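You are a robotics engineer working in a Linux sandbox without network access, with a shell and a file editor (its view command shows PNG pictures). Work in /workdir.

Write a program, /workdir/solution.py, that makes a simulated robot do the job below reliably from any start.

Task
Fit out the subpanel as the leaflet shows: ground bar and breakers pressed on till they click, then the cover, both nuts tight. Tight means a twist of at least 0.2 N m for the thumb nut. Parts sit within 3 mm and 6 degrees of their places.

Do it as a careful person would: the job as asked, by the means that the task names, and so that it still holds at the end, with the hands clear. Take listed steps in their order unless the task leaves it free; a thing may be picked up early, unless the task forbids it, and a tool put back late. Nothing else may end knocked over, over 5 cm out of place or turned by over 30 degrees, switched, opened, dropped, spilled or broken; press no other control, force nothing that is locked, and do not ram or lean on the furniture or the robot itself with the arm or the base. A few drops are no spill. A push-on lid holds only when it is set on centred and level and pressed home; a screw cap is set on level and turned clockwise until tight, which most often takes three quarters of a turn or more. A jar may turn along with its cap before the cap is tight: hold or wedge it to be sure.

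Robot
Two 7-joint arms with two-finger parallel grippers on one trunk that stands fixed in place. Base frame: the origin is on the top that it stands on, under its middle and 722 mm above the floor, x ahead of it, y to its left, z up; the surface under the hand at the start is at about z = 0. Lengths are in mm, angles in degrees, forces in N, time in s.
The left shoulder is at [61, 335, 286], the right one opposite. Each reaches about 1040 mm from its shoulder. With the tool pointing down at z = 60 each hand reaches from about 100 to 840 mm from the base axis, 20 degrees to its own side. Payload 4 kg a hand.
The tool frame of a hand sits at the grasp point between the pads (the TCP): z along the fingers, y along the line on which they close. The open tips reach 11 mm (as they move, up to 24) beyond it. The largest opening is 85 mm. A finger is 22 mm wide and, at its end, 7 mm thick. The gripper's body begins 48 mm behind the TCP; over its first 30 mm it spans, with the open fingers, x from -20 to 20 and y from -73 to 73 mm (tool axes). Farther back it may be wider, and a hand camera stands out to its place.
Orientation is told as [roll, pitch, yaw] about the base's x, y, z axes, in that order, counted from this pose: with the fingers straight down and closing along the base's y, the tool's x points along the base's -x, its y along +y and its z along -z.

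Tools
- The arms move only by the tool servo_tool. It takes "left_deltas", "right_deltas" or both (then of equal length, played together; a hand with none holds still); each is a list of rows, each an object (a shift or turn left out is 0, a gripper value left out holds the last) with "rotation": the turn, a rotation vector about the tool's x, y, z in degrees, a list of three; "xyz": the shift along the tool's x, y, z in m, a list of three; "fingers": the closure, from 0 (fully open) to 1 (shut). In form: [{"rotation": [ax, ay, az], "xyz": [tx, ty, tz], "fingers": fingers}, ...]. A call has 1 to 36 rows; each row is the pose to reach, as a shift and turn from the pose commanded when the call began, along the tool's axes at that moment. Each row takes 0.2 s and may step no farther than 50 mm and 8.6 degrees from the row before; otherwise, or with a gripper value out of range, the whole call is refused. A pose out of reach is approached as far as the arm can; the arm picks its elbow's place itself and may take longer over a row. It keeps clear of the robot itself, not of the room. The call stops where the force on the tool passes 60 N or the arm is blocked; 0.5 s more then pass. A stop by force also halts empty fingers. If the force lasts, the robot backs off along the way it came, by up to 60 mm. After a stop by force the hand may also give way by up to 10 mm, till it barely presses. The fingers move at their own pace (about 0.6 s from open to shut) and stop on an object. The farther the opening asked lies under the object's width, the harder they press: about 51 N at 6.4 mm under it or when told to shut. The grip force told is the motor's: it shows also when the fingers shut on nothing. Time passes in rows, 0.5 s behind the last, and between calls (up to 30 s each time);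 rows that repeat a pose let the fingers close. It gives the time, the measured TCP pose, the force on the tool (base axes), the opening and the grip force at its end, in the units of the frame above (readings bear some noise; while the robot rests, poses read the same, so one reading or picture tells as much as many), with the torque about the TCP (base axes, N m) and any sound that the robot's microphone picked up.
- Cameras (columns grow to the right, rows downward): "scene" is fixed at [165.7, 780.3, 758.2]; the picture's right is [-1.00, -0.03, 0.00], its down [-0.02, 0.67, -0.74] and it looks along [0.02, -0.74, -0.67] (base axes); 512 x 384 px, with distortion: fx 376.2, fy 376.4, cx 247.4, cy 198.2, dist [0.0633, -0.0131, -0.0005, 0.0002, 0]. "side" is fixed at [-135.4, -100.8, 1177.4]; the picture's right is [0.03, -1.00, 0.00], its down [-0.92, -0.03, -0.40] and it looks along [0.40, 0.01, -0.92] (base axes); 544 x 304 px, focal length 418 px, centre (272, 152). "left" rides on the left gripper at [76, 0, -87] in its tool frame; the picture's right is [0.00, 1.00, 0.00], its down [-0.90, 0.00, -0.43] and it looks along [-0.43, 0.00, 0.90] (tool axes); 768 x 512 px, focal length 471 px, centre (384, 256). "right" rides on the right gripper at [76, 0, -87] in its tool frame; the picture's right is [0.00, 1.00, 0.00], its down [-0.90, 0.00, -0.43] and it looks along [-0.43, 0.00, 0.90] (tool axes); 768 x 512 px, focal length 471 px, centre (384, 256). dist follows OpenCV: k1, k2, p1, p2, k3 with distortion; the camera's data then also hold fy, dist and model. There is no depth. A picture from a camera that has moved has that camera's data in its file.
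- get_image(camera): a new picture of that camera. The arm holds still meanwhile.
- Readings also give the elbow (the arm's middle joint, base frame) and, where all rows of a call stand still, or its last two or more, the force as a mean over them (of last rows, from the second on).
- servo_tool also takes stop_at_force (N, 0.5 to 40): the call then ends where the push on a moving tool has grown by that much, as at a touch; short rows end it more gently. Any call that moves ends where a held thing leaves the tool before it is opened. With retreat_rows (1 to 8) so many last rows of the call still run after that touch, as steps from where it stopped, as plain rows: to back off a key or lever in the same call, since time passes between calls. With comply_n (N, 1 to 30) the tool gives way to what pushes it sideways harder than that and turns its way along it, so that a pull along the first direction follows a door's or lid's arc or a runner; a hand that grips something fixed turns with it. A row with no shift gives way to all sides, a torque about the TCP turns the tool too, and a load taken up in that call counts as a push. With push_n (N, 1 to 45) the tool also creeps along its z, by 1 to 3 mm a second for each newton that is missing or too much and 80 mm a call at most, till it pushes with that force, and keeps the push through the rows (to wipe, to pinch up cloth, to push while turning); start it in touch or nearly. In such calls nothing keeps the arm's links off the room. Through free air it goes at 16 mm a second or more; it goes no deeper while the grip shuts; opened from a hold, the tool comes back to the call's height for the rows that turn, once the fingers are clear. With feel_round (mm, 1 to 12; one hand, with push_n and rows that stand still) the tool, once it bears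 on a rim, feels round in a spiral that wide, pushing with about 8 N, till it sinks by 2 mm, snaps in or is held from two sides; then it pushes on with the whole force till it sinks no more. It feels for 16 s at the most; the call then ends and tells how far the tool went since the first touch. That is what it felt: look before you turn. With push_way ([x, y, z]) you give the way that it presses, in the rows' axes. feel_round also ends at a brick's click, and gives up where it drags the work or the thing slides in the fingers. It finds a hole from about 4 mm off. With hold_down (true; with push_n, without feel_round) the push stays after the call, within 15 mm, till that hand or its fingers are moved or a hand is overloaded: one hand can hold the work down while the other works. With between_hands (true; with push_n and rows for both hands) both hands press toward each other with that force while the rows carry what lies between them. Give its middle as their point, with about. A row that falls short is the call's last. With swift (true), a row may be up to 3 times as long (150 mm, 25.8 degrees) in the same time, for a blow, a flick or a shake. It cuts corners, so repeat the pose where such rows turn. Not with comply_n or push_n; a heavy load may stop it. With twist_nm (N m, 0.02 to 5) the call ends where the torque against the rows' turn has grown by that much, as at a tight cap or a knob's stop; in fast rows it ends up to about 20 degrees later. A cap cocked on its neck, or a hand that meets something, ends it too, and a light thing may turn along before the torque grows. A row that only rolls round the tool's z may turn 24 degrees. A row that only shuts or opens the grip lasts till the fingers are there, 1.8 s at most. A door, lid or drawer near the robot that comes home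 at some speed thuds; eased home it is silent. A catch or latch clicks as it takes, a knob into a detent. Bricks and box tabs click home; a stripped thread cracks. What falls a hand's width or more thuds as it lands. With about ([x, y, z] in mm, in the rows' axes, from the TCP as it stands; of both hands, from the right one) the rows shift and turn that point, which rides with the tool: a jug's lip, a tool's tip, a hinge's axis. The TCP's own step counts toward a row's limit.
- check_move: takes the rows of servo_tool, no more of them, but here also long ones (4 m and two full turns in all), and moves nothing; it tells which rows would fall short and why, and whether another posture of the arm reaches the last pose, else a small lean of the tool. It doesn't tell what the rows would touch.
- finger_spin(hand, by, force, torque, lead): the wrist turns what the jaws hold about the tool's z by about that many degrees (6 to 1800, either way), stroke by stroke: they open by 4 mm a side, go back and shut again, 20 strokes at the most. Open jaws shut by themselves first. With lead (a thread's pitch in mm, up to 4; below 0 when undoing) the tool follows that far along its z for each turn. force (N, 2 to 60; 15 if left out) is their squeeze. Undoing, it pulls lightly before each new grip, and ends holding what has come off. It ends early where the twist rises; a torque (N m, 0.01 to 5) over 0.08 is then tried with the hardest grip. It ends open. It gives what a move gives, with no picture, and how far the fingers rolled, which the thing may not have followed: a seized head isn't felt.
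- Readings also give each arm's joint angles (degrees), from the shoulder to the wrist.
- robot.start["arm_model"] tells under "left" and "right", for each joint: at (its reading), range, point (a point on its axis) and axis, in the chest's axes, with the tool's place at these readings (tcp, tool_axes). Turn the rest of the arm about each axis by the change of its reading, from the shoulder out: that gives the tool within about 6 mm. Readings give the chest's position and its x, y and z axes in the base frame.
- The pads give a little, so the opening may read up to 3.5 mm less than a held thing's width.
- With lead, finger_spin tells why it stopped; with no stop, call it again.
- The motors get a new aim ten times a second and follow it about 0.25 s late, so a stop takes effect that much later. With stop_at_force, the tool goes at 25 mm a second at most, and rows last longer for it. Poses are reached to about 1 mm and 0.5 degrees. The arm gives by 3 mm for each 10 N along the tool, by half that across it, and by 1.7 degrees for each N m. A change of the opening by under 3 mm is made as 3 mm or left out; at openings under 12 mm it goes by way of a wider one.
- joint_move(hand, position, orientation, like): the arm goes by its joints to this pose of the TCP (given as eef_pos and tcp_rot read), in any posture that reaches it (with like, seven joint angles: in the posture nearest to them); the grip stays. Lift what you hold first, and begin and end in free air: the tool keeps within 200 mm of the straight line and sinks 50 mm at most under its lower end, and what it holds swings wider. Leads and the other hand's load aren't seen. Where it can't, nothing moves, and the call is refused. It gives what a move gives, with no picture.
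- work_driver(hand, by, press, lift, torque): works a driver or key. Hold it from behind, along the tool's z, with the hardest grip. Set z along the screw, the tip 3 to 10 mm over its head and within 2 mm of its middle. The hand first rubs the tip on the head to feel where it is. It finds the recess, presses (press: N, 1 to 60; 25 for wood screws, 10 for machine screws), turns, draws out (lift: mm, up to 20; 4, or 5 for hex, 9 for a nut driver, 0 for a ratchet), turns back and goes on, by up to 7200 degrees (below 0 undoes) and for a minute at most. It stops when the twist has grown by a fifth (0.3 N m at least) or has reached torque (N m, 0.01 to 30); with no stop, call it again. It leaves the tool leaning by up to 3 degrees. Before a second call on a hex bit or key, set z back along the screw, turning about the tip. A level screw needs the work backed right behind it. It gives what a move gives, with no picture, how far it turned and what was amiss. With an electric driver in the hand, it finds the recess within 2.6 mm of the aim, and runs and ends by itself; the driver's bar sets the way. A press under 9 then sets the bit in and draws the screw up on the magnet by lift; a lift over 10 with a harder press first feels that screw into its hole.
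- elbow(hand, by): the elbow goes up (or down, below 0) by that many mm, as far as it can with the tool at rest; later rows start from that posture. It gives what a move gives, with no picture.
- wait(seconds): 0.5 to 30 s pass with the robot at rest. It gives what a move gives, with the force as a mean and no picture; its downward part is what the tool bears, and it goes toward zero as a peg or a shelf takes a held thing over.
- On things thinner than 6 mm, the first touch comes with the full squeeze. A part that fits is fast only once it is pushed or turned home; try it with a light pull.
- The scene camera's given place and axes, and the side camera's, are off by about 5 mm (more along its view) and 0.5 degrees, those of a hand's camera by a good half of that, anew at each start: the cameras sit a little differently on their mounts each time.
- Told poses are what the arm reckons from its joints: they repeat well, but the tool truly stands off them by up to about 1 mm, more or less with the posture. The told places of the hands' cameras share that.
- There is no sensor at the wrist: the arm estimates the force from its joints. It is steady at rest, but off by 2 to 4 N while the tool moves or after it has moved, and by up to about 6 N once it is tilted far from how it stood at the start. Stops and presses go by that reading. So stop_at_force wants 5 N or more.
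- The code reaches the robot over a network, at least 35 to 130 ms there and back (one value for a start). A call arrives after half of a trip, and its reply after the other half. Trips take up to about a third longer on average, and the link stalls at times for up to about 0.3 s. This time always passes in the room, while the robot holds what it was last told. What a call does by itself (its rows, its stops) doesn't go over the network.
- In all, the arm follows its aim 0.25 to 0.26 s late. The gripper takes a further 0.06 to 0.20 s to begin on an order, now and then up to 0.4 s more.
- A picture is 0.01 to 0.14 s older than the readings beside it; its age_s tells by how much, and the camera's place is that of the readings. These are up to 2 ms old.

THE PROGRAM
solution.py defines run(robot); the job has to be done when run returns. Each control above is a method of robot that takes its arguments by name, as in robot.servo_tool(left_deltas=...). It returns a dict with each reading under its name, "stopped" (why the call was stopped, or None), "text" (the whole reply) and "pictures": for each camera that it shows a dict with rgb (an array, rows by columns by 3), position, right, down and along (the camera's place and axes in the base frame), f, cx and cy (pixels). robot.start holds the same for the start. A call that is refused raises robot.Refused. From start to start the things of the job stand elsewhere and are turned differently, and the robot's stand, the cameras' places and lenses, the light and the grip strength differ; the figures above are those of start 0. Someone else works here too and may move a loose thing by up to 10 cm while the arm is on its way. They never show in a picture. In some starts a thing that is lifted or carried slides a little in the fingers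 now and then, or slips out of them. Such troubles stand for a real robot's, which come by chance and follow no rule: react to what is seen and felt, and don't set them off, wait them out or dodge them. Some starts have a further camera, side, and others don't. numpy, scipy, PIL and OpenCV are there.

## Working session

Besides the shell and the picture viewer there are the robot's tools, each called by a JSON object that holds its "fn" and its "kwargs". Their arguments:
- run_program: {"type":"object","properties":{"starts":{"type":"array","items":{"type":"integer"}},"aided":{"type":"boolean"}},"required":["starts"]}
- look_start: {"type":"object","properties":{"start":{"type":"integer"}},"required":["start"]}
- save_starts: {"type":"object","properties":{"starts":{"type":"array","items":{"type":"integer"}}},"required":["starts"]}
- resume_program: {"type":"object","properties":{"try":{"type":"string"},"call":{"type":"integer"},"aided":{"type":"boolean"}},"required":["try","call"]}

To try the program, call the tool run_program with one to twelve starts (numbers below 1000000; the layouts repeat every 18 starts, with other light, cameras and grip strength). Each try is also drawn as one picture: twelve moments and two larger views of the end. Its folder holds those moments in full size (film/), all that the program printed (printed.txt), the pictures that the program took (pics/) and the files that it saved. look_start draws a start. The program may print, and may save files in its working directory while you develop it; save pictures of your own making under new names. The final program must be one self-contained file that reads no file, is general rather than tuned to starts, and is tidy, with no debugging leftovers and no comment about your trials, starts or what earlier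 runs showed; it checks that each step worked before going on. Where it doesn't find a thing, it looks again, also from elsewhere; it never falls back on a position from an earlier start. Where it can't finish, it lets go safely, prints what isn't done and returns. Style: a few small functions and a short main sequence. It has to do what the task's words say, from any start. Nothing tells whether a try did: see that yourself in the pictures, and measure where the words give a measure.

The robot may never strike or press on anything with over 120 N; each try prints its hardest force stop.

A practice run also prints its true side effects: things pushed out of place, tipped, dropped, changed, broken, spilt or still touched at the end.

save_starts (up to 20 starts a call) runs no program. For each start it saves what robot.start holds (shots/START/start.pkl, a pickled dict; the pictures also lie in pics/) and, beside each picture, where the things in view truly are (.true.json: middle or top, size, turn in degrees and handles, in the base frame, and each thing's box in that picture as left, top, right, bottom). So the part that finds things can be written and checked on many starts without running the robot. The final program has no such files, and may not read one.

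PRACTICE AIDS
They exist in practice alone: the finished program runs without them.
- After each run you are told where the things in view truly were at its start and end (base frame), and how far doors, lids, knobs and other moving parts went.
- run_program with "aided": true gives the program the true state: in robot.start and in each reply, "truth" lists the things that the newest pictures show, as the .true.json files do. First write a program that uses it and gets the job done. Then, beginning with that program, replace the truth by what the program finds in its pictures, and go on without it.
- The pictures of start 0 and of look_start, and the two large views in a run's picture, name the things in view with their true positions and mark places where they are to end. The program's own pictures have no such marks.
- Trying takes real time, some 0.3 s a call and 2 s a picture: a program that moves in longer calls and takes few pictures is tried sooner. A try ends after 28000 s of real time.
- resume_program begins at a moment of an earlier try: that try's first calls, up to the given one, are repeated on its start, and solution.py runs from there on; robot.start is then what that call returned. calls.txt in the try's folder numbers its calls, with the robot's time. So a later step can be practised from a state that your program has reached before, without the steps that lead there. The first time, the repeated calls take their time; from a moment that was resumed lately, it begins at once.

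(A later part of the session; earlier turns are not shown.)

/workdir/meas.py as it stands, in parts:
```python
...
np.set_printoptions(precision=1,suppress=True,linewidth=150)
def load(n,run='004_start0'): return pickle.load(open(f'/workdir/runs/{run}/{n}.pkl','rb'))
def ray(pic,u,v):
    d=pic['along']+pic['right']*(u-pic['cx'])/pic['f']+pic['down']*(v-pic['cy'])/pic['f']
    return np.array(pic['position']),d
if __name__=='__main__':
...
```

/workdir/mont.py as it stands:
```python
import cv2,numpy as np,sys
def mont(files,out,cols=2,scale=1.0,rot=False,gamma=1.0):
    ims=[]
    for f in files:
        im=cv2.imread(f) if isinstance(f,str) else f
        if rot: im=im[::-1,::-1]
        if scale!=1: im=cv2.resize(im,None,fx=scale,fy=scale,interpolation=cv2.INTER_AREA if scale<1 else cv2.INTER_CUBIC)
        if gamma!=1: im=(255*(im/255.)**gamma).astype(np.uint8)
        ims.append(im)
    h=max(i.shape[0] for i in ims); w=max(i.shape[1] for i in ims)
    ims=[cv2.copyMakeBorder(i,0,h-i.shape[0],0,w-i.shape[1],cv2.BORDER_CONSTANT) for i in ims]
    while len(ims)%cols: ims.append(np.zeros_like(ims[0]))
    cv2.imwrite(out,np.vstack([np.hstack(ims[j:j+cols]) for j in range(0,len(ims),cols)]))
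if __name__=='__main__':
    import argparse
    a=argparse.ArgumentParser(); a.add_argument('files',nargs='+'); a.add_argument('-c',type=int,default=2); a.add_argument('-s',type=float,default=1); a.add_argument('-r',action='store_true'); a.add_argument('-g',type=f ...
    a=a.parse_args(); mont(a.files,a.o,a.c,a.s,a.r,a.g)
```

View /workdir/v/m.png

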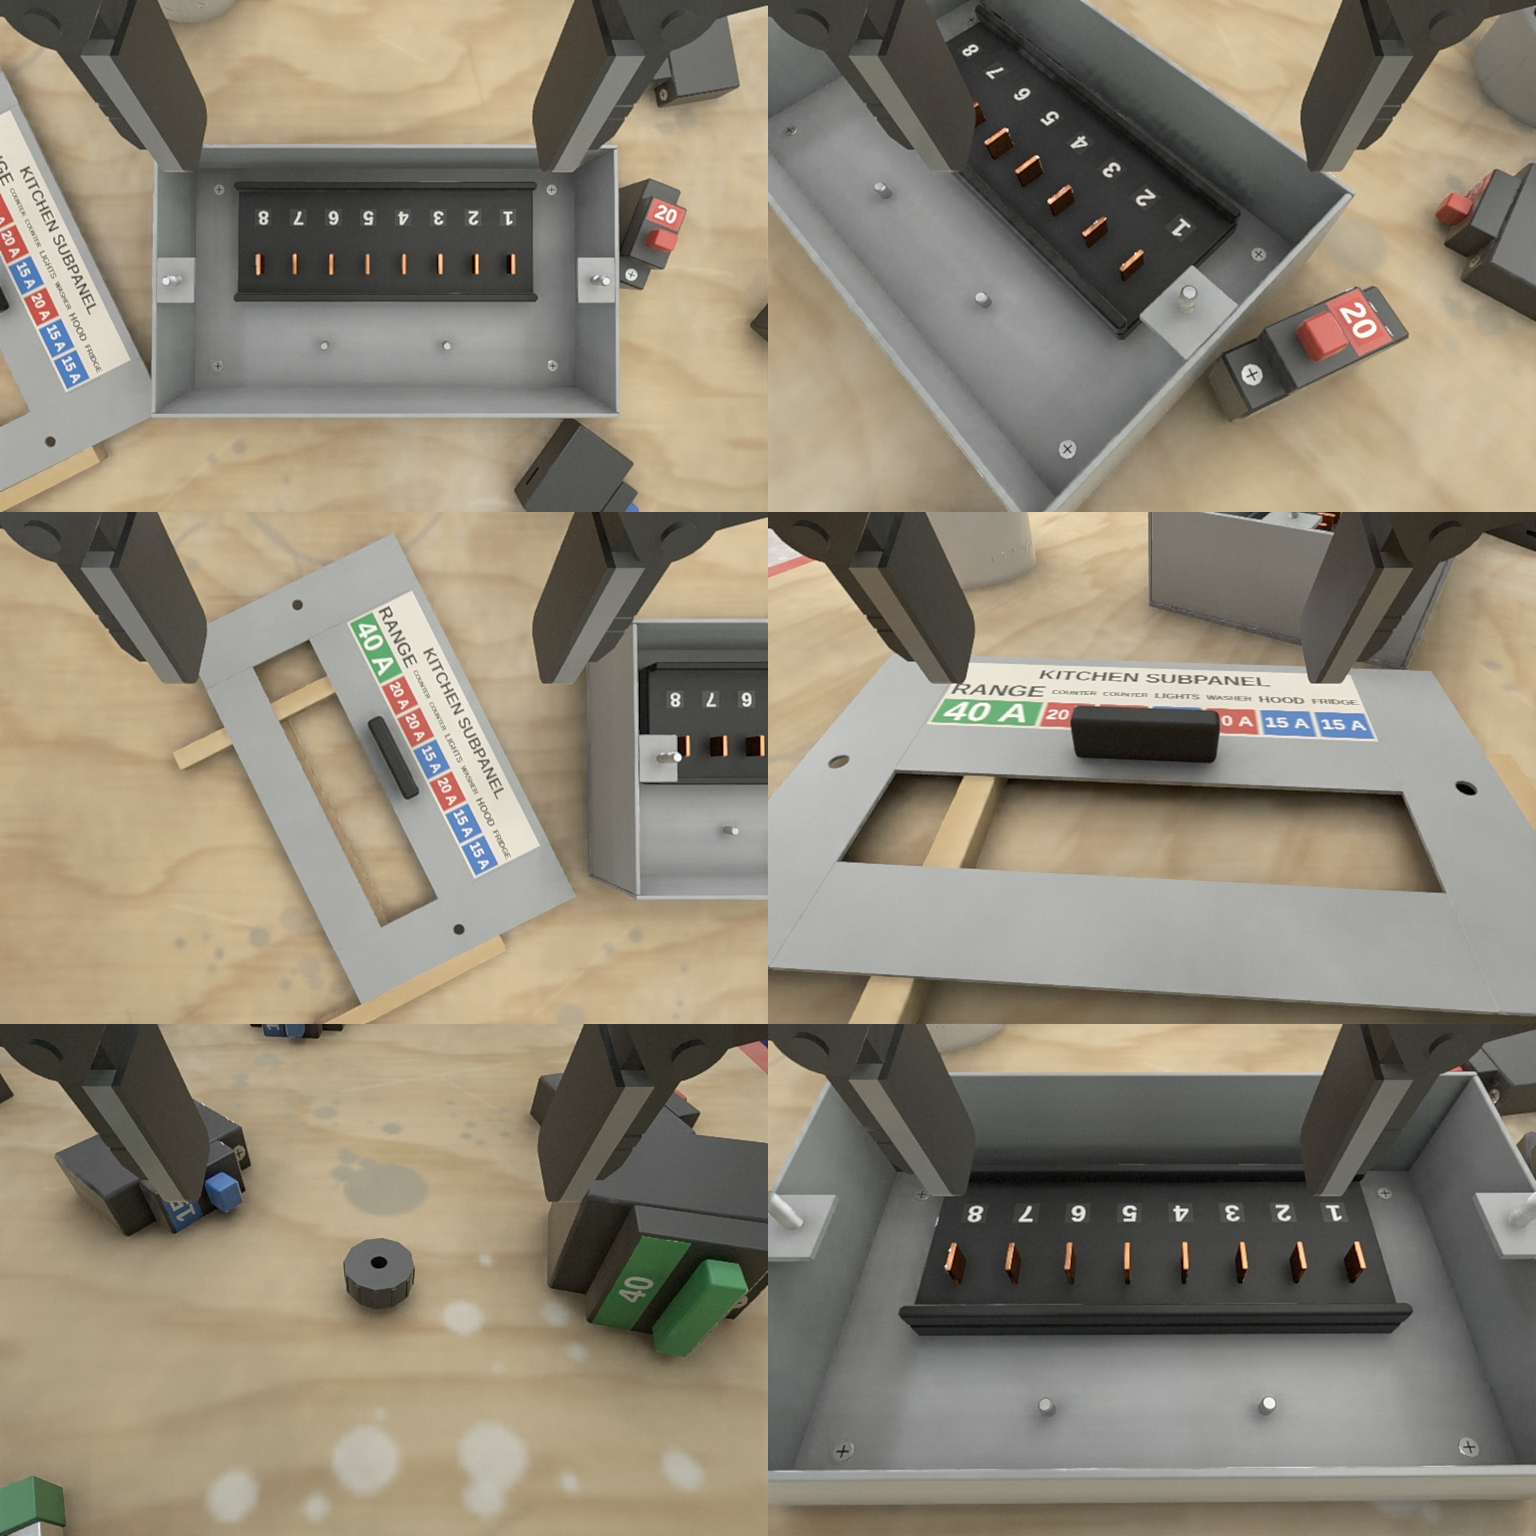

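```bash
cd /workdir
python3 - <<'E'
import glob,cv2,numpy as np
from mont import mont
S=[1,2,3,4,6,7,8,9,10,11,12,13,14,15,16,17,19,26,33,1000]
mont([f'shots/{s}/pics/000_{"left" if i%2 else "right"}.png' for i,s in enumerate(S)],'v/m.png',4,.5,rot=True)
E
```

```text
(no output)
```

View /workdir/v/m.png

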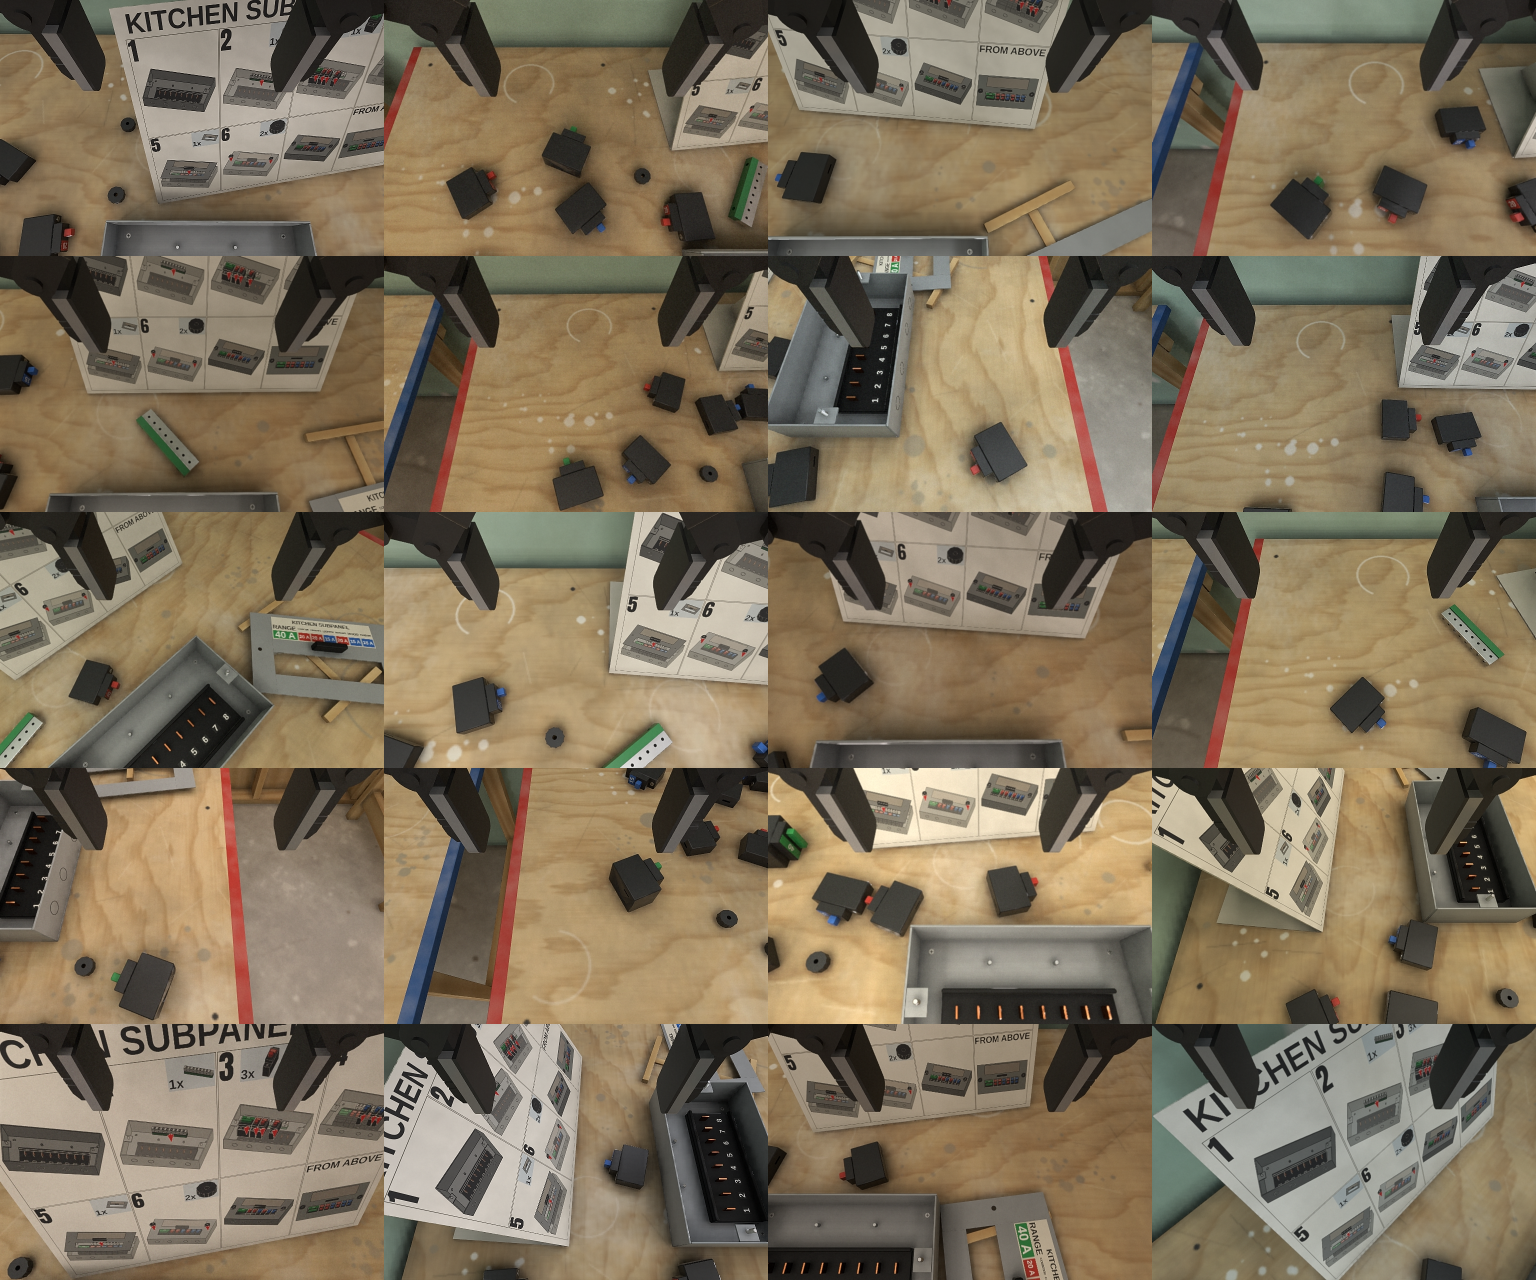

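```bash
cd /workdir; cat > eng.py <<'E'
import numpy as np, cv2, pickle
from scipy.spatial.transform import Rotation as Rot
from scipy.optimize import least_squares
from xlib import rpy
def frame(R=np.eye(3), p=(0,0,0)):
    T=np.eye(4); T[:3,:3]=R; T[:3,3]=p; return T
def at(T,P): return np.asarray(P,float)@T[:3,:3].T+T[:3,3]
inv=np.linalg.inv
def tw(x): return frame(Rot.from_rotvec(x[3:6],degrees=True).as_matrix(),x[:3])
def rz(a): return Rot.from_euler('z',a,degrees=True).as_matrix()
COL=dict(wood=(200,165,115),dark=(45,45,45),grey=(135,135,133),red=(190,55,50),green=(50,140,70),blue=(45,90,170),copper=(190,110,60),paper=(215,208,190),steel=(190,190,188),rim=(175,175,175),pad=(85,85,85),hole=(25,22,20))
CN=list(COL)
def feat(rgb):
    rgb=np.asarray(rgb,np.float32)+12; L=np.log(rgb)
    m=L.mean(-1); return np.stack([m,1.5*(L[...,0]-L[...,1]),2*(0.5*(L[...,0]+L[...,1])-L[...,2])],-1)
CF=feat(list(COL.values()))
def block(x,y,z,c):
    x=(-x,x) if np.isscalar(x) else x; y=(-y,y) if np.isscalar(y) else y
    return (np.array([[x[0],y[0]],[x[1],y[0]],[x[1],y[1]],[x[0],y[1]]],float),z,c)
def peg(x,y,r,z,c,n=12):
    a=np.arange(n)*2*np.pi/n; return (np.c_[x+r*np.cos(a),y+r*np.sin(a)],z,c)
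class Shape:
    def __init__(s,solids,counts=None,step=4):
        N,D,S,A,B=[],[],[],[],[]
        for poly,(z0,z1),c in solids:
            e=np.roll(poly,-1,0)-poly; n=np.c_[e[:,1],-e[:,0],0*e[:,0]]/np.linalg.norm(e,axis=1)[:,None]
            S.append(len(D)); N+=[*n,[0,0,1],[0,0,-1]]; D+=[*(n[:,:2]*poly).sum(1),z1,-z0]
            lo,hi=(np.c_[poly,np.full(len(poly),z)] for z in (z0,z1))
            A+=[*lo,*hi,*lo]; B+=[*np.roll(lo,-1,0),*np.roll(hi,-1,0),*hi]
        s.N,s.D,s.S,s.A,s.B=map(np.array,(N,D,S,A,B)); s.col=np.array([CN.index(c) for *_,c in solids])
        L=np.linalg.norm(s.B-s.A,axis=1)
        s.counts=counts if counts is not None else np.where(L>1.2,np.maximum(1,(L/step).astype(int)),0)
        i=np.repeat(np.arange(len(L)),s.counts); t=np.concatenate([(np.arange(k)+1)/(k+1) for k in s.counts])
        s.P=s.A[i]+t[:,None]*(s.B-s.A)[i]; s.dir=((s.B-s.A)/L[:,None])[i]
    def cast(s,o,d):
        den=d@s.N.T+1e-9; t=(s.D-s.N@o)/den
        a=np.maximum.reduceat(np.where(den<0,t,-np.inf),s.S,1); b=np.minimum.reduceat(np.where(den>0,t,np.inf),s.S,1)
        a=np.where((a<b)&(a>0),a,np.inf); k=a.argmin(1); z=a.min(1)
        return z,np.where(np.isfinite(z),s.col[k],0)
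class View:
    def __init__(s,d):
        pic=d['pic']; s.hand=d['hand']; s.rgb=pic['rgb']; s.f=pic['f']; s.c=np.array([pic['cx']-.5,pic['cy']-.5])
        u,_,vt=np.linalg.svd(np.c_[pic['right'],pic['down'],pic['along']]); s.T0=frame(u@vt,pic['position']); s.T=s.T0
        s.F=cv2.GaussianBlur(feat(s.rgb),(0,0),.7); s.reply=d['reply']
        s.ok=np.ones(s.rgb.shape[:2],np.uint8)
        for poly in ([[0,512],[0,455],[110,415],[150,350],[190,322],[250,322],[250,420],[205,512]],[[768,512],[768,455],[665,415],[630,350],[590,322],[540,322],[540,420],[590,512]]): cv2.fillPoly(s.ok,[np.array(poly)],0)
    def proj(s,P,T=None):
        q=at(inv(s.T if T is None else T),P); return q[...,:2]/q[...,2:]*s.f+s.c,q[...,2]
    def rays(s,uv): return np.c_[(uv-s.c)/s.f,np.ones(len(uv))]@s.T[:3,:3].T
def outline(v,shape,T,off=1.2):
    uv,z=v.proj(at(T,shape.P)); t=v.proj(at(T,shape.P+shape.dir))[0]-uv
    n=np.c_[-t[:,1],t[:,0]]/np.linalg.norm(t,axis=1)[:,None]
    k=np.flatnonzero((z>30)&(uv>8).all(1)&(uv<[759,503]).all(1)); k=k[v.ok[uv[k,1].astype(int),uv[k,0].astype(int)]>0]
    o=at(inv(T),v.T[:3,3])
    (za,ca),(zb,cb),(zc,_)=(shape.cast(o,v.rays(uv[k]+sg*n[k])@T[:3,:3]) for sg in(-off,off,0))
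    keep=(ca!=cb)&(zc>z[k]-.5)&(np.minimum(za,zb)>z[k]-4)&(np.minimum(za,zb)<z[k]+4)
    k=k[keep]; return k,uv[k],n[k],ca[keep],cb[keep]
def measure(v,shape,T,R):
    k,uv,n,ca,cb=outline(v,shape,T)
    if not len(k): return k,uv,n,np.zeros(0)
    s=np.arange(-R-1,R+1.01,.5); g=(uv[:,None]+s[None,:,None]*n[:,None]).astype(np.float32)
    prof=cv2.remap(v.F,g[...,0],g[...,1],cv2.INTER_LINEAR,borderMode=cv2.BORDER_REPLICATE)
    d=CF[cb]-CF[ca]; dn=np.linalg.norm(d,axis=1); p=(prof*(d/dn[:,None])[:,None]).sum(2)
    G=p[:,4:]-p[:,:-4]; s=s[2:-2]
    j=(G*np.exp(-.5*(s/R)**2))[:,1:-1].argmax(1)+1; r=np.arange(len(k))
    a,b,c=G[r,j-1],G[r,j],G[r,j+1]; e=s[j]+.25*np.clip((a-c)/np.minimum(a-2*b+c,-1e-6),-1,1)
    good=(b>.12*dn)&(b>.03)&(b>=a)&(b>=c)
    return k[good],(uv+e[:,None]*n)[good],n[good],e[good]
def draw(v,shape,T,s=3,crop=None,gamma=.65,img=None):
    im=cv2.resize(v.rgb[...,::-1],None,fx=s,fy=s,interpolation=cv2.INTER_CUBIC); im=(255*(im/255.)**gamma).astype(np.uint8)
    k,uv,n,ca,cb=outline(v,shape,T)
    for p in uv: cv2.circle(im,tuple(np.round((p+.5)*s-.5).astype(int)),1,(255,0,255),-1)
    if crop is None: lo=np.maximum(uv.min(0)-10,0)*s; hi=(uv.max(0)+10)*s
    else: c=v.proj(at(T,crop[0]))[0]; lo=np.maximum(c-crop[1:],0)*s; hi=(c+crop[1:])*s
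    return im[int(lo[1]):int(hi[1]),int(lo[0]):int(hi[0])]
def loadv(n,run='004_start0'): return View(pickle.load(open(f'/workdir/runs/{run}/{n}.pkl','rb')))
def bundle(par,free,obs,Rs=(8,5,3,2,2),prior=None):
    """obs: (view, make_shape(par), make_pose(par))"""
    par=dict(par); prior=prior or {}
    def he(p,v): return v.T0@tw(np.array([p.get(v.hand[0]+'h%d'%i,0) for i in range(6)]))
    for R in Rs:
        M=[]
        for v,ms,mp in obs:
            v.T=he(par,v); sh=Shape(ms(par)); M.append((sh.counts,*measure(v,sh,mp(par),R)))
        def res(x):
            p={**par,**dict(zip(free,x))}; out=[]; cache={}
            for (v,ms,mp),(cnt,k,uv,n,e) in zip(obs,M):
                if ms not in cache: cache[ms]=Shape(ms(p),cnt)
                out.append(((v.proj(at(mp(p),cache[ms].P[k]),he(p,v))[0]-uv)*n).sum(1))
            return np.concatenate(out+[.3*(x-x0)])
        x0=np.array([par[f] for f in free],float)
        r=least_squares(res,x0,loss='cauchy',f_scale=R/3,max_nfev=8,diff_step=None,x_scale=1.)
        par.update(zip(free,r.x))
    print('n',len(r.fun),'mad px',np.median(np.abs(r.fun)).round(2))
    for v,_,_ in obs: v.T=he(par,v)
    return par
E
cat > cal1.py <<'E'
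from eng import *
from mont import mont
def box(p):
    L,W,H=p['L'],p['W'],p['H']; t=2
    S=[block(L,W,(0,2),'grey')]
    for s in(-1,1):
        S+=[block(sorted([s*L,s*(L-t)]),W,(0,H),'grey'),block(L,sorted([s*W,s*(W-t)]),(0,H),'grey')]
        S+=[block(sorted([s*L,s*(L-t)]),W,(H,H+.01),'rim'),block(L,sorted([s*W,s*(W-t)]),(H,H+.01),'rim')]
        S+=[block(sorted([s*L,s*p['bx']]),p['by'],(p['bz']-3,p['bz']),'rim'),peg(s*p['sx'],0,3,(p['bz'],p['sz']),'steel'),peg(s*p['px'],p['py'],2.5,(2,p['pz']),'steel')]
    S+=[block(p['pl'],(p['y0'],p['y1']),(2,p['ph']),'dark'),block(p['pl'],(p['y0'],p['y0']+4),(2,p['rh']),'dark'),block(p['pl'],(p['y1']-4,p['y1']),(2,p['rh']),'dark')]
    S+=[block(((i-3.5)*p['pitch']-p['st'],(i-3.5)*p['pitch']+p['st']),(p['s0'],p['s1']),(p['ph'],p['sh']),'copper') for i in range(8)]
    return S
def boxpose(p): return frame(rz(p['a']),[p['x'],p['y'],p['z']])
if __name__=='__main__':
    par=dict(x=287,y=-186,z=0,a=-90,L=145,W=85,H=66,bx=122,by=14,bz=66,sx=131,sz=84,px=45,py=45,pz=12,pl=106,y0=-72,y1=14,ph=8,rh=18,pitch=25.4,st=1.2,s0=-19,s1=-5,sh=22)
    V=[loadv(f'rbox{i}') for i in range(9)]
    he=[h+'h%d'%i for h in 'r' for i in range(6)]; par.update({k:0 for k in he})
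    par=bundle(par,['x','y','a','H'],[(v,box,boxpose) for v in V],Rs=(14,10,6))
    print({k:round(v,2) for k,v in par.items()})
    par=bundle(par,['x','y','a','z','H','W','pl','y0','y1','rh']+he,[(v,box,boxpose) for v in V],Rs=(8,6,4,3))
    print({k:round(float(v),2) for k,v in par.items()})
    pickle.dump(par,open('par1.pkl','wb'))
    sh=Shape(box(par)); mont([draw(V[i],sh,boxpose(par),1.5) for i in (0,4,6,8)],'v/m.png',2)
E
time python3 cal1.py
```

```text
n 3020 mad px 1.7
{'x': np.float64(288.16), 'y': np.float64(-183.62), 'z': 0, 'a': np.float64(-90.13), 'L': 145, 'W': 85, 'H': np.float64(66.07), 'bx': 122, 'by': 14, 'bz': 66, 'sx': 131, 'sz': 84, 'px': 45, 'py': 45, 'pz': 12, 'pl': 106, 'y0': -72, 'y1': 14, 'ph': 8, 'rh': 18, 'pitch': 25.4, 'st': 1.2, 's0': -19, 's1': -5, 'sh': 22, 'rh0': 0, 'rh1': 0, 'rh2': 0, 'rh3': 0, 'rh4': 0, 'rh5': 0}
n 2442 mad px 0.5
{'x': 288.77, 'y': -182.23, 'z': 6.87, 'a': -89.41, 'L': 145.0, 'W': 84.26, 'H': 64.08, 'bx': 122.0, 'by': 14.0, 'bz': 66.0, 'sx': 131.0, 'sz': 84.0, 'px': 45.0, 'py': 45.0, 'pz': 12.0, 'pl': 109.33, 'y0': -76.49, 'y1': 19.2, 'ph': 8.0, 'rh': 12.66, 'pitch': 25.4, 'st': 1.2, 's0': -19.0, 's1': -5.0, 'sh': 22.0, 'rh0': 4.14, 'rh1': 0.41, 'rh2': -4.96, 'rh3': -0.22, 'rh4': -0.87, 'rh5': -0.92}
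real	0m7.799s
user	0m13.539s
sys	0m0.395s
```

View /workdir/v/m.png

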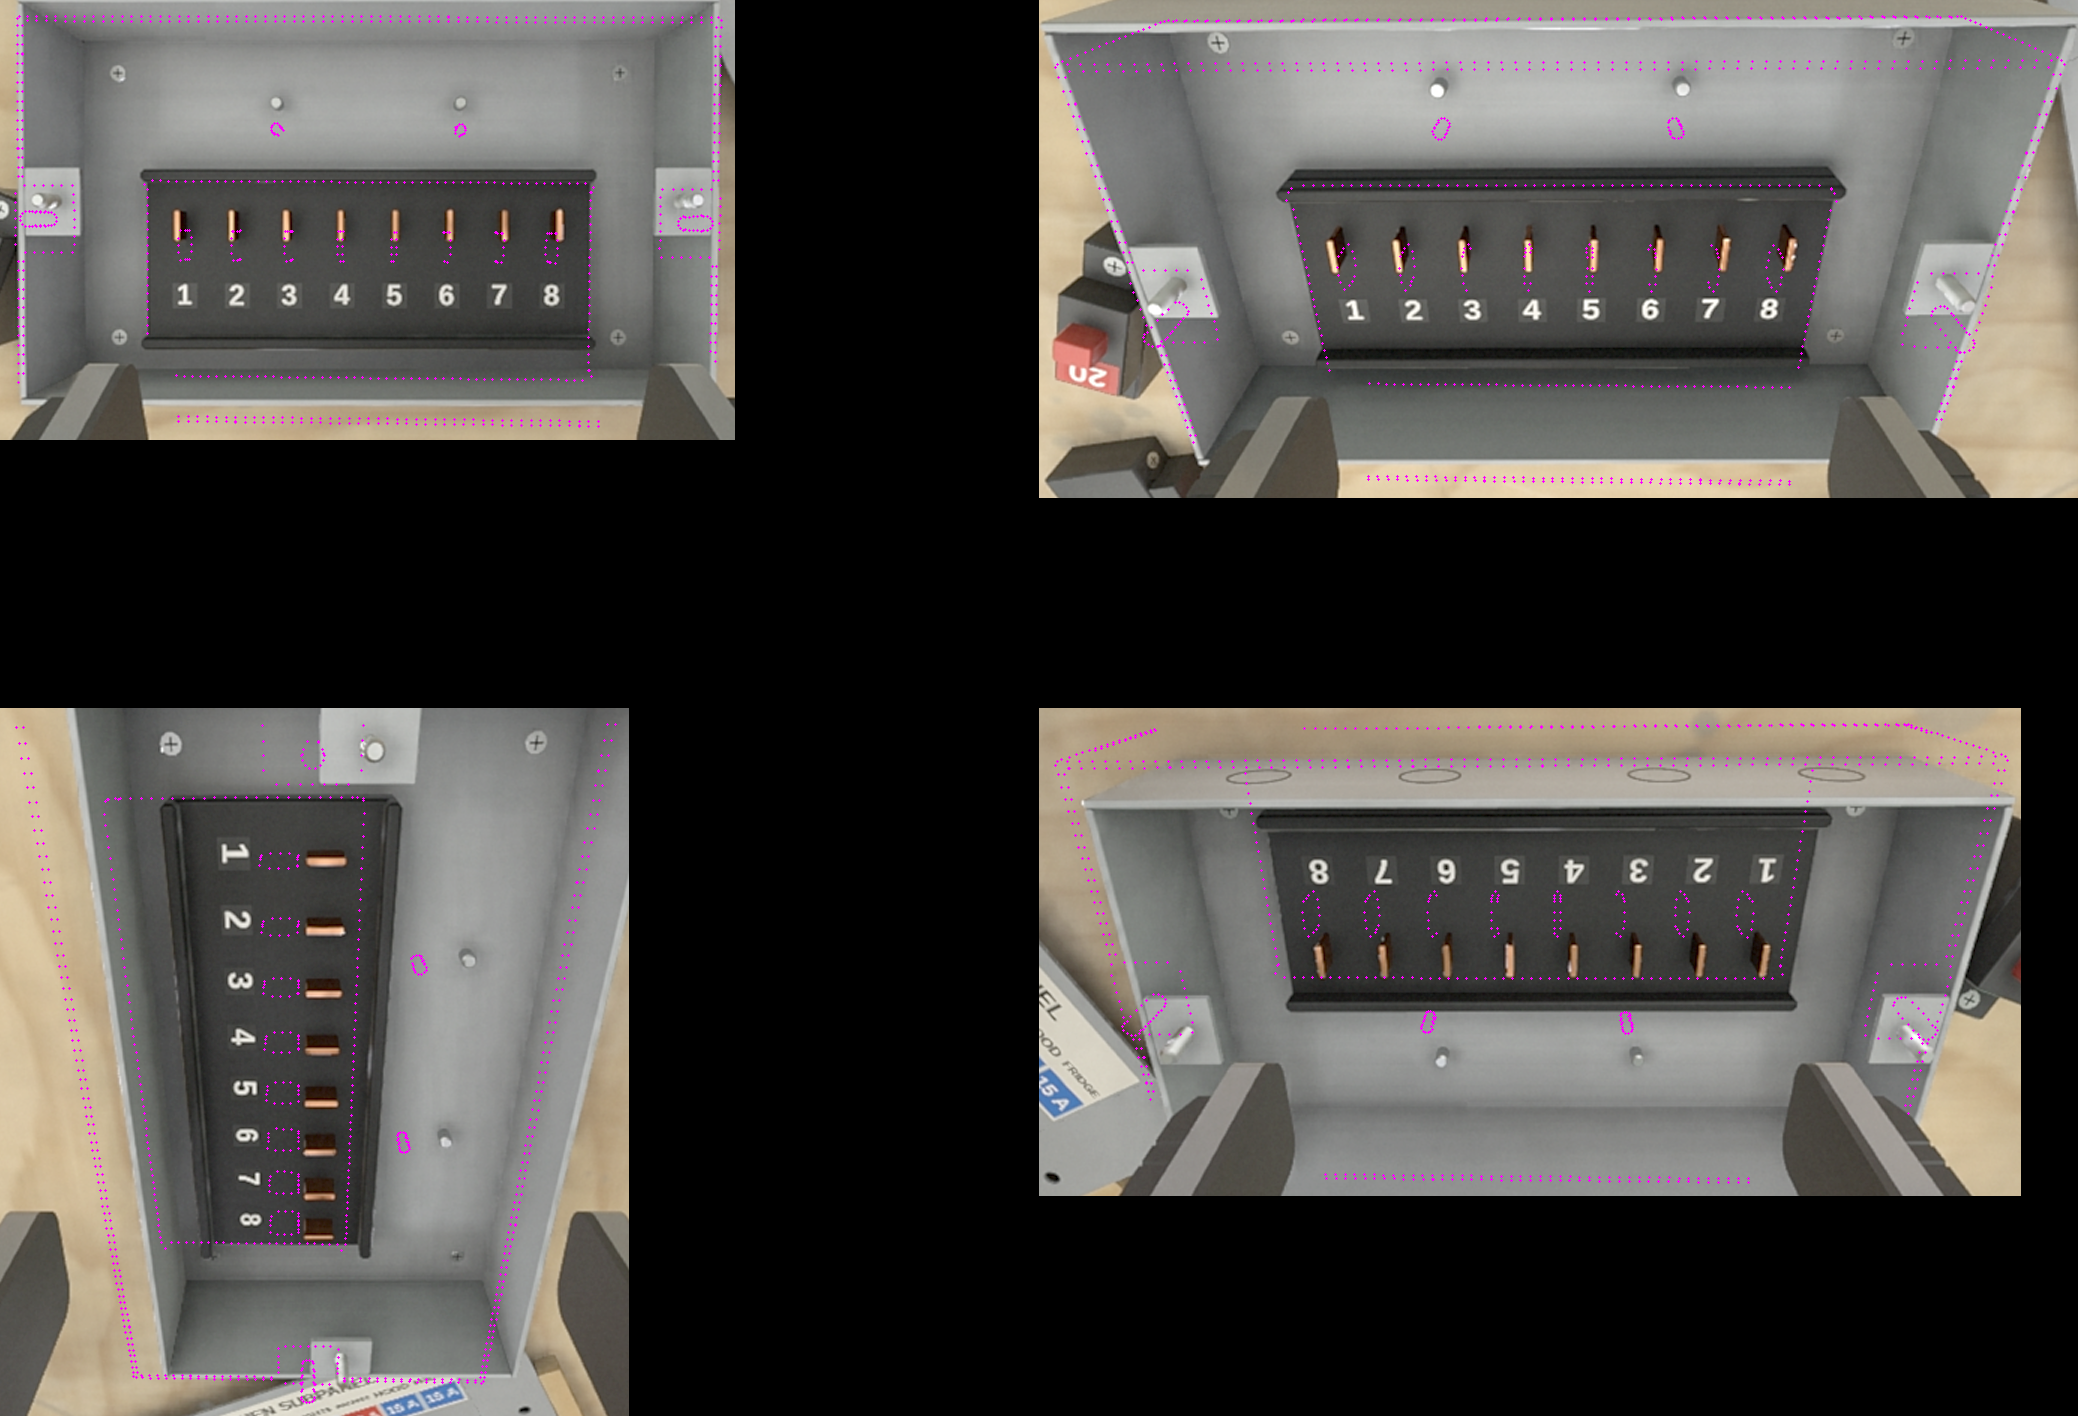

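```bash
cd /workdir; cat > tri.py <<'E'
from eng import *
np.set_printoptions(precision=1,suppress=True,linewidth=150)
def tri(obs):
    A=np.zeros((3,3));b=np.zeros(3)
    for v,X,Y in obs:
        d=v.rays(np.array([[767-X%768,511-Y%512]],float))[0]; d/=np.linalg.norm(d); M=np.eye(3)-np.outer(d,d); A+=M; b+=M@v.T[:3,3]
    return np.linalg.solve(A,b)
def onz(v,X,Y,z):
    d=v.rays(np.array([[767-X%768,511-Y%512]],float))[0]; o=v.T[:3,3]; return o+d*(z-o[2])/d[2]
if __name__=='__main__':
    a,b,c=map(loadv,('rbox0','rboxn0','rboxn2'))
    for n,o in dict(corner=[(a,619,146),(b,1355,194)],pin1=[(a,447,346),(b,980,297),(c,1269,1404)],pin8=[(a,323,346),(b,879,187),(c,1046,1406)],stab1=[(a,513,264),(b,1131,258),(c,1359,1256)],stab8=[(a,257,264),(c,951,1256)],stud=[(a,606,281),(b,1188,293)],scr=[(a,552,189),(b,1258,254)],scr2=[(a,553,366),(b,1067,449),(c,1469,1447)]).items(): print(n,tri(o))
    for p in [(153,145),(619,146),(619,416),(152,416),(578,258),(578,302)]: print(onz(a,*p,66))
    for p in [(235,181),(537,181),(537,302),(235,302)]: print(onz(a,*p,20))
    a,b=map(loadv,('rcov0','rcov4'))
    T=inv(frame(rz(26),[303,-480,0]))
    for n,o in dict(h1=[(a,297,604),(b,838,761)],h2=[(a,459,929),(b,1466,787)],w1=[(a,310,640),(b,896,770)],w2=[(a,438,898),(b,1404,792)],w3=[(a,385,926),(b,1445,892)],w4=[(a,252,666),(b,837,860)],l1=[(a,347,622),(b,927,726)],l2=[(a,476,878),(b,1378,740)]).items(): print(n,at(T,tri(o)))
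    for p in [(392,534),(575,897),(412,590),(540,846),(347,622),(372,610),(390,683),(367,718),(383,714),(420,795),(404,800)]: print(p,at(T,onz(a,*p,14 if p[1] not in (718,714,795,800) else 36)))
E
python3 tri.py
```

```text
corner [214.9 -37.9  64.2]
pin1 [ 349.9 -138.3   13.4]
pin8 [ 350.2 -228.8   12.8]
stab1 [289.6 -94.9  30.5]
stab8 [ 288.7 -272.9   30.6]
stud [299.6 -54.1  80. ]
scr [232.7 -58.1   2.7]
scr2 [365.8 -58.    5.9]
[ 214.6 -329.1   66. ]
[214.8 -38.1  66. ]
[382.5 -39.3  66. ]
[ 382.8 -328.    66. ]
[284.8 -64.1  66. ]
[312.1 -64.3  66. ]
[ 229.  -292.2   20. ]
[228.7 -74.4  20. ]
[315.9 -74.7  20. ]
[ 316.1 -291.6   20. ]
h1 [-130.    -3.7   18.2]
h2 [124.2  -2.1  18.6]
w1 [-103.4   -6.9   17.9]
w2 [99.  -5.9 18.2]
w3 [100.5 -48.   15.9]
w4 [-103.9  -51.2   19. ]
l1 [-103.5   22.4   16.7]
l2 [97.7 24.3 18.2]
(392, 534) [-148.    79.4   14. ]
(575, 897) [142.4  81.6  14. ]
(412, 590) [-105.3   74.4   14. ]
(540, 846) [99.1 75.3 14. ]
(347, 622) [-105.    22.4   14. ]
(372, 610) [-104.9   42.3   14. ]
(390, 683) [-52.1  30.8  14. ]
(367, 718) [-34.    4.5  36. ]
(383, 714) [-31.7  15.2  36. ]
(420, 795) [27.6 13.6 36. ]
(404, 800) [25.9  2.5 36. ]
```

```bash
cd /workdir; cat > cal1.py <<'E'
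from eng import *
from mont import mont
def box(p):
    L,W,H=p['L'],p['W'],p['H']; t=p['t']
    S=[block(L,W,(0,2),'grey')]
    for s in(-1,1):
        S+=[block(sorted([s*L,s*(L-t)]),W,(0,H),'grey'),block(L,sorted([s*W,s*(W-t)]),(0,H),'grey')]
        S+=[block(sorted([s*L,s*(L-t)]),W,(H,H+.01),'rim'),block(L,sorted([s*W,s*(W-t)]),(H,H+.01),'rim')]
        S+=[block(sorted([s*(L-t),s*p['bx']]),p['by'],(p['bz']-2,p['bz']),'rim'),peg(s*p['sx'],0,p['sr'],(p['bz'],p['sz']),'steel'),peg(s*p['px'],p['py'],p['pr'],(2,p['pz']),'steel')]
    S+=[block(p['pl'],(p['y0'],p['y1']),(2,p['ph']),'dark'),block(p['rl'],(p['r0'],p['r0']+5),(p['rh']-3,p['rh']),'dark'),block(p['rl'],(p['r1']-5,p['r1']),(p['rh']-3,p['rh']),'dark')]
    S+=[block(p['pl'],(p['y0'],p['y0']+4),(2,p['rh']),'dark'),block(p['pl'],(p['y1']-4,p['y1']),(2,p['rh']),'dark')]
    S+=[block(((i-3.5)*p['pitch']-p['st'],(i-3.5)*p['pitch']+p['st']),(p['s0'],p['s1']),(p['sh']-.5,p['sh']),'copper') for i in range(8)]
    return S
def boxpose(p): return frame(rz(p['a']),[p['x'],p['y'],p['z']])
def show(par,keys=None): print({k:round(float(v),2) for k,v in par.items() if keys is None or k in keys})
if __name__=='__main__':
    par=dict(x=298.7,y=-183.7,z=0,a=-90,t=2,L=145,W=85,H=64,bx=119,by=14,bz=64,sx=128,sz=80,sr=3,pr=2.5,px=45,py=51,pz=12,pl=106,y0=-69,y1=16,r0=-70,r1=17,rl=108,ph=10,rh=20,pitch=25.4,st=1.2,s0=-16,s1=-3,sh=29)
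    V=[loadv(f'rbox{i}') for i in range(9)]+[loadv(f'rboxn{i}') for i in range(3)]+[loadv(f'lbox{i}') for i in range(3)]
    he=[h+'h%d'%i for h in 'rl' for i in range(6)]; par.update({k:0 for k in he})
    O=[(v,box,boxpose) for v in V]
    par=bundle(par,['x','y','a','H','sh']+he,O,Rs=(8,6,4))
    show(par)
    par=bundle(par,[k for k in par if k not in('z',)],O,Rs=(4,3,2,2))
    show(par)
    pickle.dump(par,open('par1.pkl','wb'))
    sh=Shape(box(par)); mont([draw(V[i],sh,boxpose(par),2.4,crop=([-70,0,30],190,150)) for i in (9,11)],'v/m.png',2)
E
time python3 cal1.py
```

```text
n 16603 mad px 0.6
{'x': 300.33, 'y': -179.52, 'z': 0.0, 'a': -89.92, 't': 2.0, 'L': 145.0, 'W': 85.0, 'H': 65.12, 'bx': 119.0, 'by': 14.0, 'bz': 64.0, 'sx': 128.0, 'sz': 80.0, 'sr': 3.0, 'pr': 2.5, 'px': 45.0, 'py': 51.0, 'pz': 12.0, 'pl': 106.0, 'y0': -69.0, 'y1': 16.0, 'r0': -70.0, 'r1': 17.0, 'rl': 108.0, 'ph': 10.0, 'rh': 20.0, 'pitch': 25.4, 'st': 1.2, 's0': -16.0, 's1': -3.0, 'sh': 28.05, 'rh0': -3.06, 'rh1': -3.46, 'rh2': 0.2, 'rh3': -0.27, 'rh4': -0.19, 'rh5': -0.07, 'lh0': -0.26, 'lh1': -3.16, 'lh2': 1.45, 'lh3': -0.4, 'lh4': -0.4, 'lh5': -0.29}
n 13821 mad px 0.35
{'x': 300.36, 'y': -179.58, 'z': 0.0, 'a': -89.93, 't': 2.53, 'L': 145.17, 'W': 85.06, 'H': 65.54, 'bx': 119.73, 'by': 13.94, 'bz': 65.86, 'sx': 129.24, 'sz': 81.39, 'sr': 2.3, 'pr': 1.78, 'px': 45.26, 'py': 50.1, 'pz': 12.82, 'pl': 107.43, 'y0': -68.75, 'y1': 15.71, 'r0': -68.76, 'r1': 16.65, 'rl': 107.85, 'ph': 9.62, 'rh': 23.79, 'pitch': 25.47, 'st': 1.99, 's0': -45.32, 's1': -2.2, 'sh': 29.49, 'rh0': -3.14, 'rh1': -3.01, 'rh2': 0.02, 'rh3': -0.2, 'rh4': -0.16, 'rh5': -0.05, 'lh0': -0.44, 'lh1': -2.89, 'lh2': 1.31, 'lh3': -0.37, 'lh4': -0.36, 'lh5': -0.25}
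real	0m15.714s
user	0m24.857s
sys	0m0.771s
```

View /workdir/v/m.png

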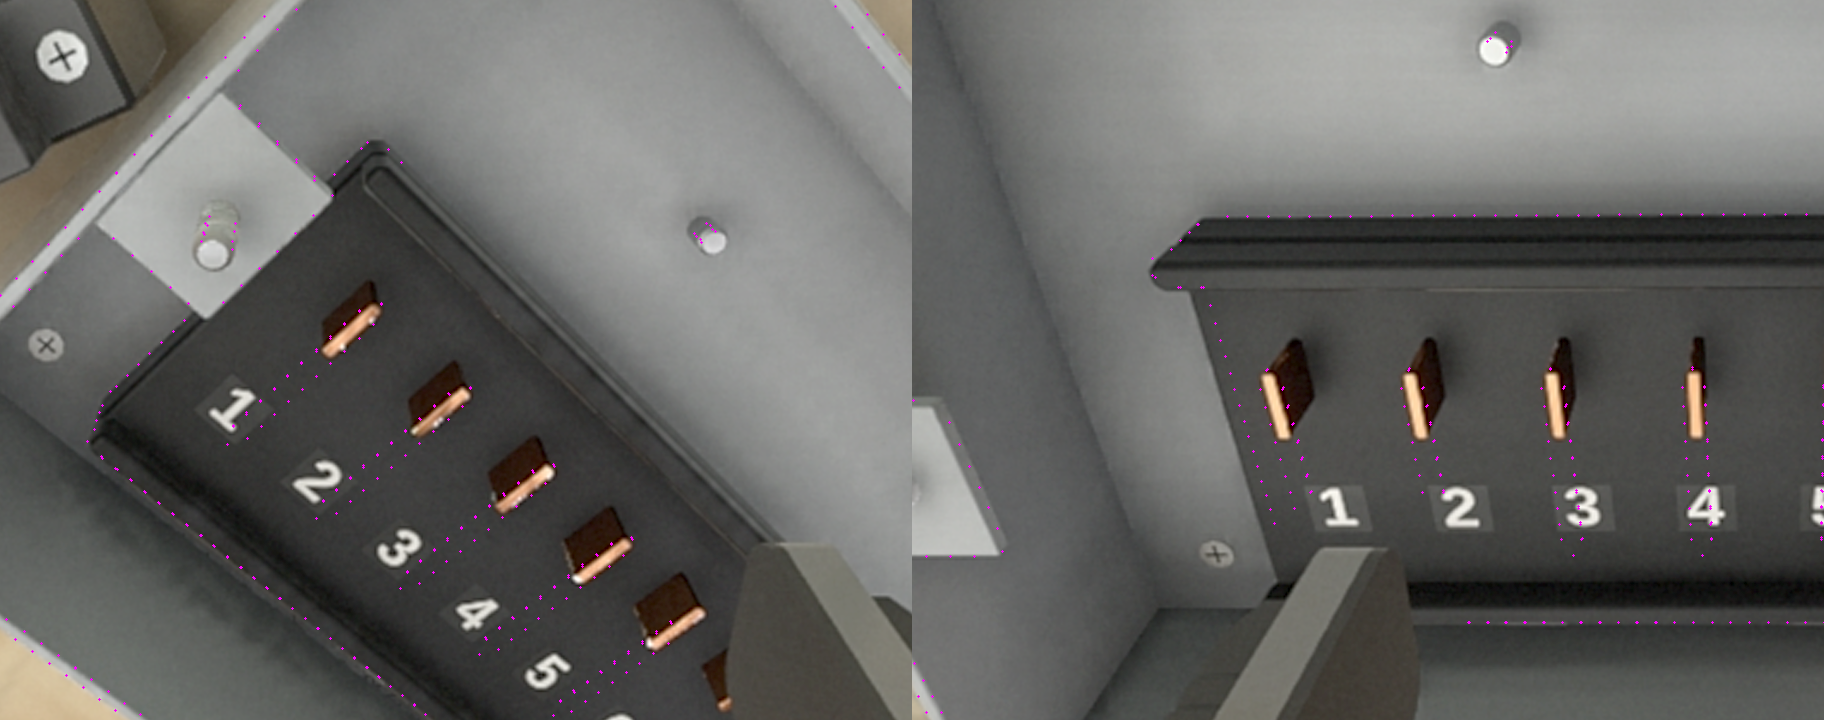

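```bash
cd /workdir; cat > cal2.py <<'E'
from eng import *
from mont import mont
from cal1 import show,boxpose
np.set_printoptions(precision=2,suppress=True,linewidth=150)
P0=pickle.load(open('par1.pkl','rb'))
HE={k:v for k,v in P0.items() if len(k)==3 and k[1]=='h' and k[2].isdigit()}
def lv(n):
    v=loadv(n); v.T=v.T0@tw(np.array([HE[v.hand[0]+'h%d'%i] for i in range(6)])); return v
def ortho(v,T,c,z,half=12,px=.1):
    g=np.arange(-half,half,px); X,Y=np.meshgrid(g+c[0],-g+c[1])
    uv=v.proj(at(T,np.stack([X,Y,0*X+z],-1)))[0].astype(np.float32)
    return cv2.remap(v.rgb,uv[...,0],uv[...,1],cv2.INTER_CUBIC)
if __name__=='__main__':
    T=boxpose(P0); V=[lv(f'rbox{i}') for i in range(9)]+[lv(f'rboxn{i}') for i in range(3)]+[lv(f'lbox{i}') for i in range(3)]
    rows=[]
    for nm,c,zs in [('stab',(-12.7,-9),np.arange(26,33,.5)),('stab1',(-88.9,-9),np.arange(26,33,.5)),('pin',(-45,50),np.arange(10,22,.5)),('pin',(45,50),np.arange(10,22,.5)),('stud',(129,0),np.arange(76,90,.5)),('stud',(-129,0),np.arange(76,90,.5))]:
        best=[]
        for z in zs:
            I=np.array([ortho(v,T,c,z).astype(float) for v in V]); m=np.median(I,0)
            g=cv2.GaussianBlur(m.mean(2),(0,0),3); best.append(((cv2.Sobel(g,-1,1,0)**2+cv2.Sobel(g,-1,0,1)**2)[30:-30,30:-30].sum(),z,m))
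        _,z,m=max(best,key=lambda b:b[0]); print(nm,c,z); m=m.astype(np.uint8).copy()
        for k in range(0,240,10): m[120,k]=m[k,120]=(0,0,255); m[119:122,k]=(0,0,255); m[k,119:122]=(0,0,255)
        rows.append(m[...,::-1])
    mont(rows,'v/m.png',6)
    def brk(w):
        def f(p): return [block(p['bw'+w],p['bl'],(0,p['bh']),'dark'),block(p['nw'+w],(p['n0'],p['n1']),(p['bh'],p['nh']),'dark'),block(p['tw'+w],(p['t0'],p['t1']),(p['nh'],p['th']),{'a':'red','b':'green','c':'blue'}[w]),block(p['lw'+w],(p['l0'],p['l1']),(p['nh'],p['nh']+.05),{'a':'red','b':'green','c':'blue'}[w])]
        return f
    par=dict(HE,bwa=12,bwb=25,bwc=12,nwa=11.5,nwb=24,nwc=11.5,twa=6,twb=19,twc=6,lwa=11,lwb=23,lwc=11,bl=36,bh=50,n0=-22,n1=22,nh=63,t0=-13,t1=-2,th=74,l0=5,l1=20,xa=270,ya=-8,aa=68,xb=394,yb=351,ab=162,xc=333,yc=146,ac=-135,za=0,zb=25,zc=12)
    def ps(w,ry): return lambda p: frame(rz(p['a'+w])@Rot.from_euler('y',ry,degrees=True).as_matrix(),[p['x'+w],p['y'+w],p['z'+w]])@frame(p=[0,0,-37 if ry else 0])
    Va=[lv(n) for n in 'lup0 lup1 lup2 luptop'.split()];Vb=[lv(n) for n in 'lb400 lb401 lb402 lb403 lb40top'.split()];Vc=[lv(n) for n in 'lb150 lb151 lb152 lb153 lb15top'.split()]
    import itertools
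    for w,VV in (('b',Vb),('c',Vc)):
        best=[]
        for ry,da in itertools.product((90,-90),(0,90,180,270)):
            q=dict(par); q['a'+w]+=da; sh=Shape(brk(w)(q)); best.append((sum(len(measure(v,sh,ps(w,ry)(q),4)[0]) for v in VV),ry,da))
        print(w,sorted(best)[-2:]); _,ry,da=max(best); par['a'+w]+=da; par['ry'+w]=ry
    fa,fb,fc=brk('a'),brk('b'),brk('c')
    O=[(v,fa,ps('a',0)) for v in Va]+[(v,fb,ps('b',par['ryb'])) for v in Vb]+[(v,fc,ps('c',par['ryc'])) for v in Vc]
    par=bundle(par,'xa ya aa xb yb ab xc yc ac'.split(),O,Rs=(8,5))
    par=bundle(par,[k for k in par if k not in HE and k not in('ryb','ryc','za')],O,Rs=(5,3,2,2)); show(par,[k for k in par if k not in HE])
E
python3 cal2.py
```

```text
stab (-12.7, -9) 29.5
stab1 (-88.9, -9) 29.5
pin (-45, 50) 12.0
pin (45, 50) 11.0
stud (129, 0) 82.0
stud (-129, 0) 89.5
b [(129, 90, 180), (218, -90, 0)]
c [(98, 90, 180), (153, -90, 0)]
n 826 mad px 1.28
n 570 mad px 0.24
{'bwa': 11.47, 'bwb': 24.27, 'bwc': 11.1, 'nwa': 11.47, 'nwb': 24.04, 'nwc': 11.06, 'twa': 6.33, 'twb': 19.93, 'twc': 6.14, 'lwa': 11.26, 'lwb': 24.99, 'lwc': 11.3, 'bl': 36.0, 'bh': 47.62, 'n0': -21.66, 'n1': 20.5, 'nh': 62.17, 't0': -11.65, 't1': -1.26, 'th': 73.61, 'l0': 4.95, 'l1': 19.67, 'xa': 271.02, 'ya': -7.53, 'aa': 68.3, 'xb': 395.03, 'yb': 349.97, 'ab': 166.03, 'xc': 334.77, 'yc': 146.14, 'ac': -131.48, 'za': 0.0, 'zb': 23.36, 'zc': 11.62, 'ryb': -90.0, 'ryc': -90.0}
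```

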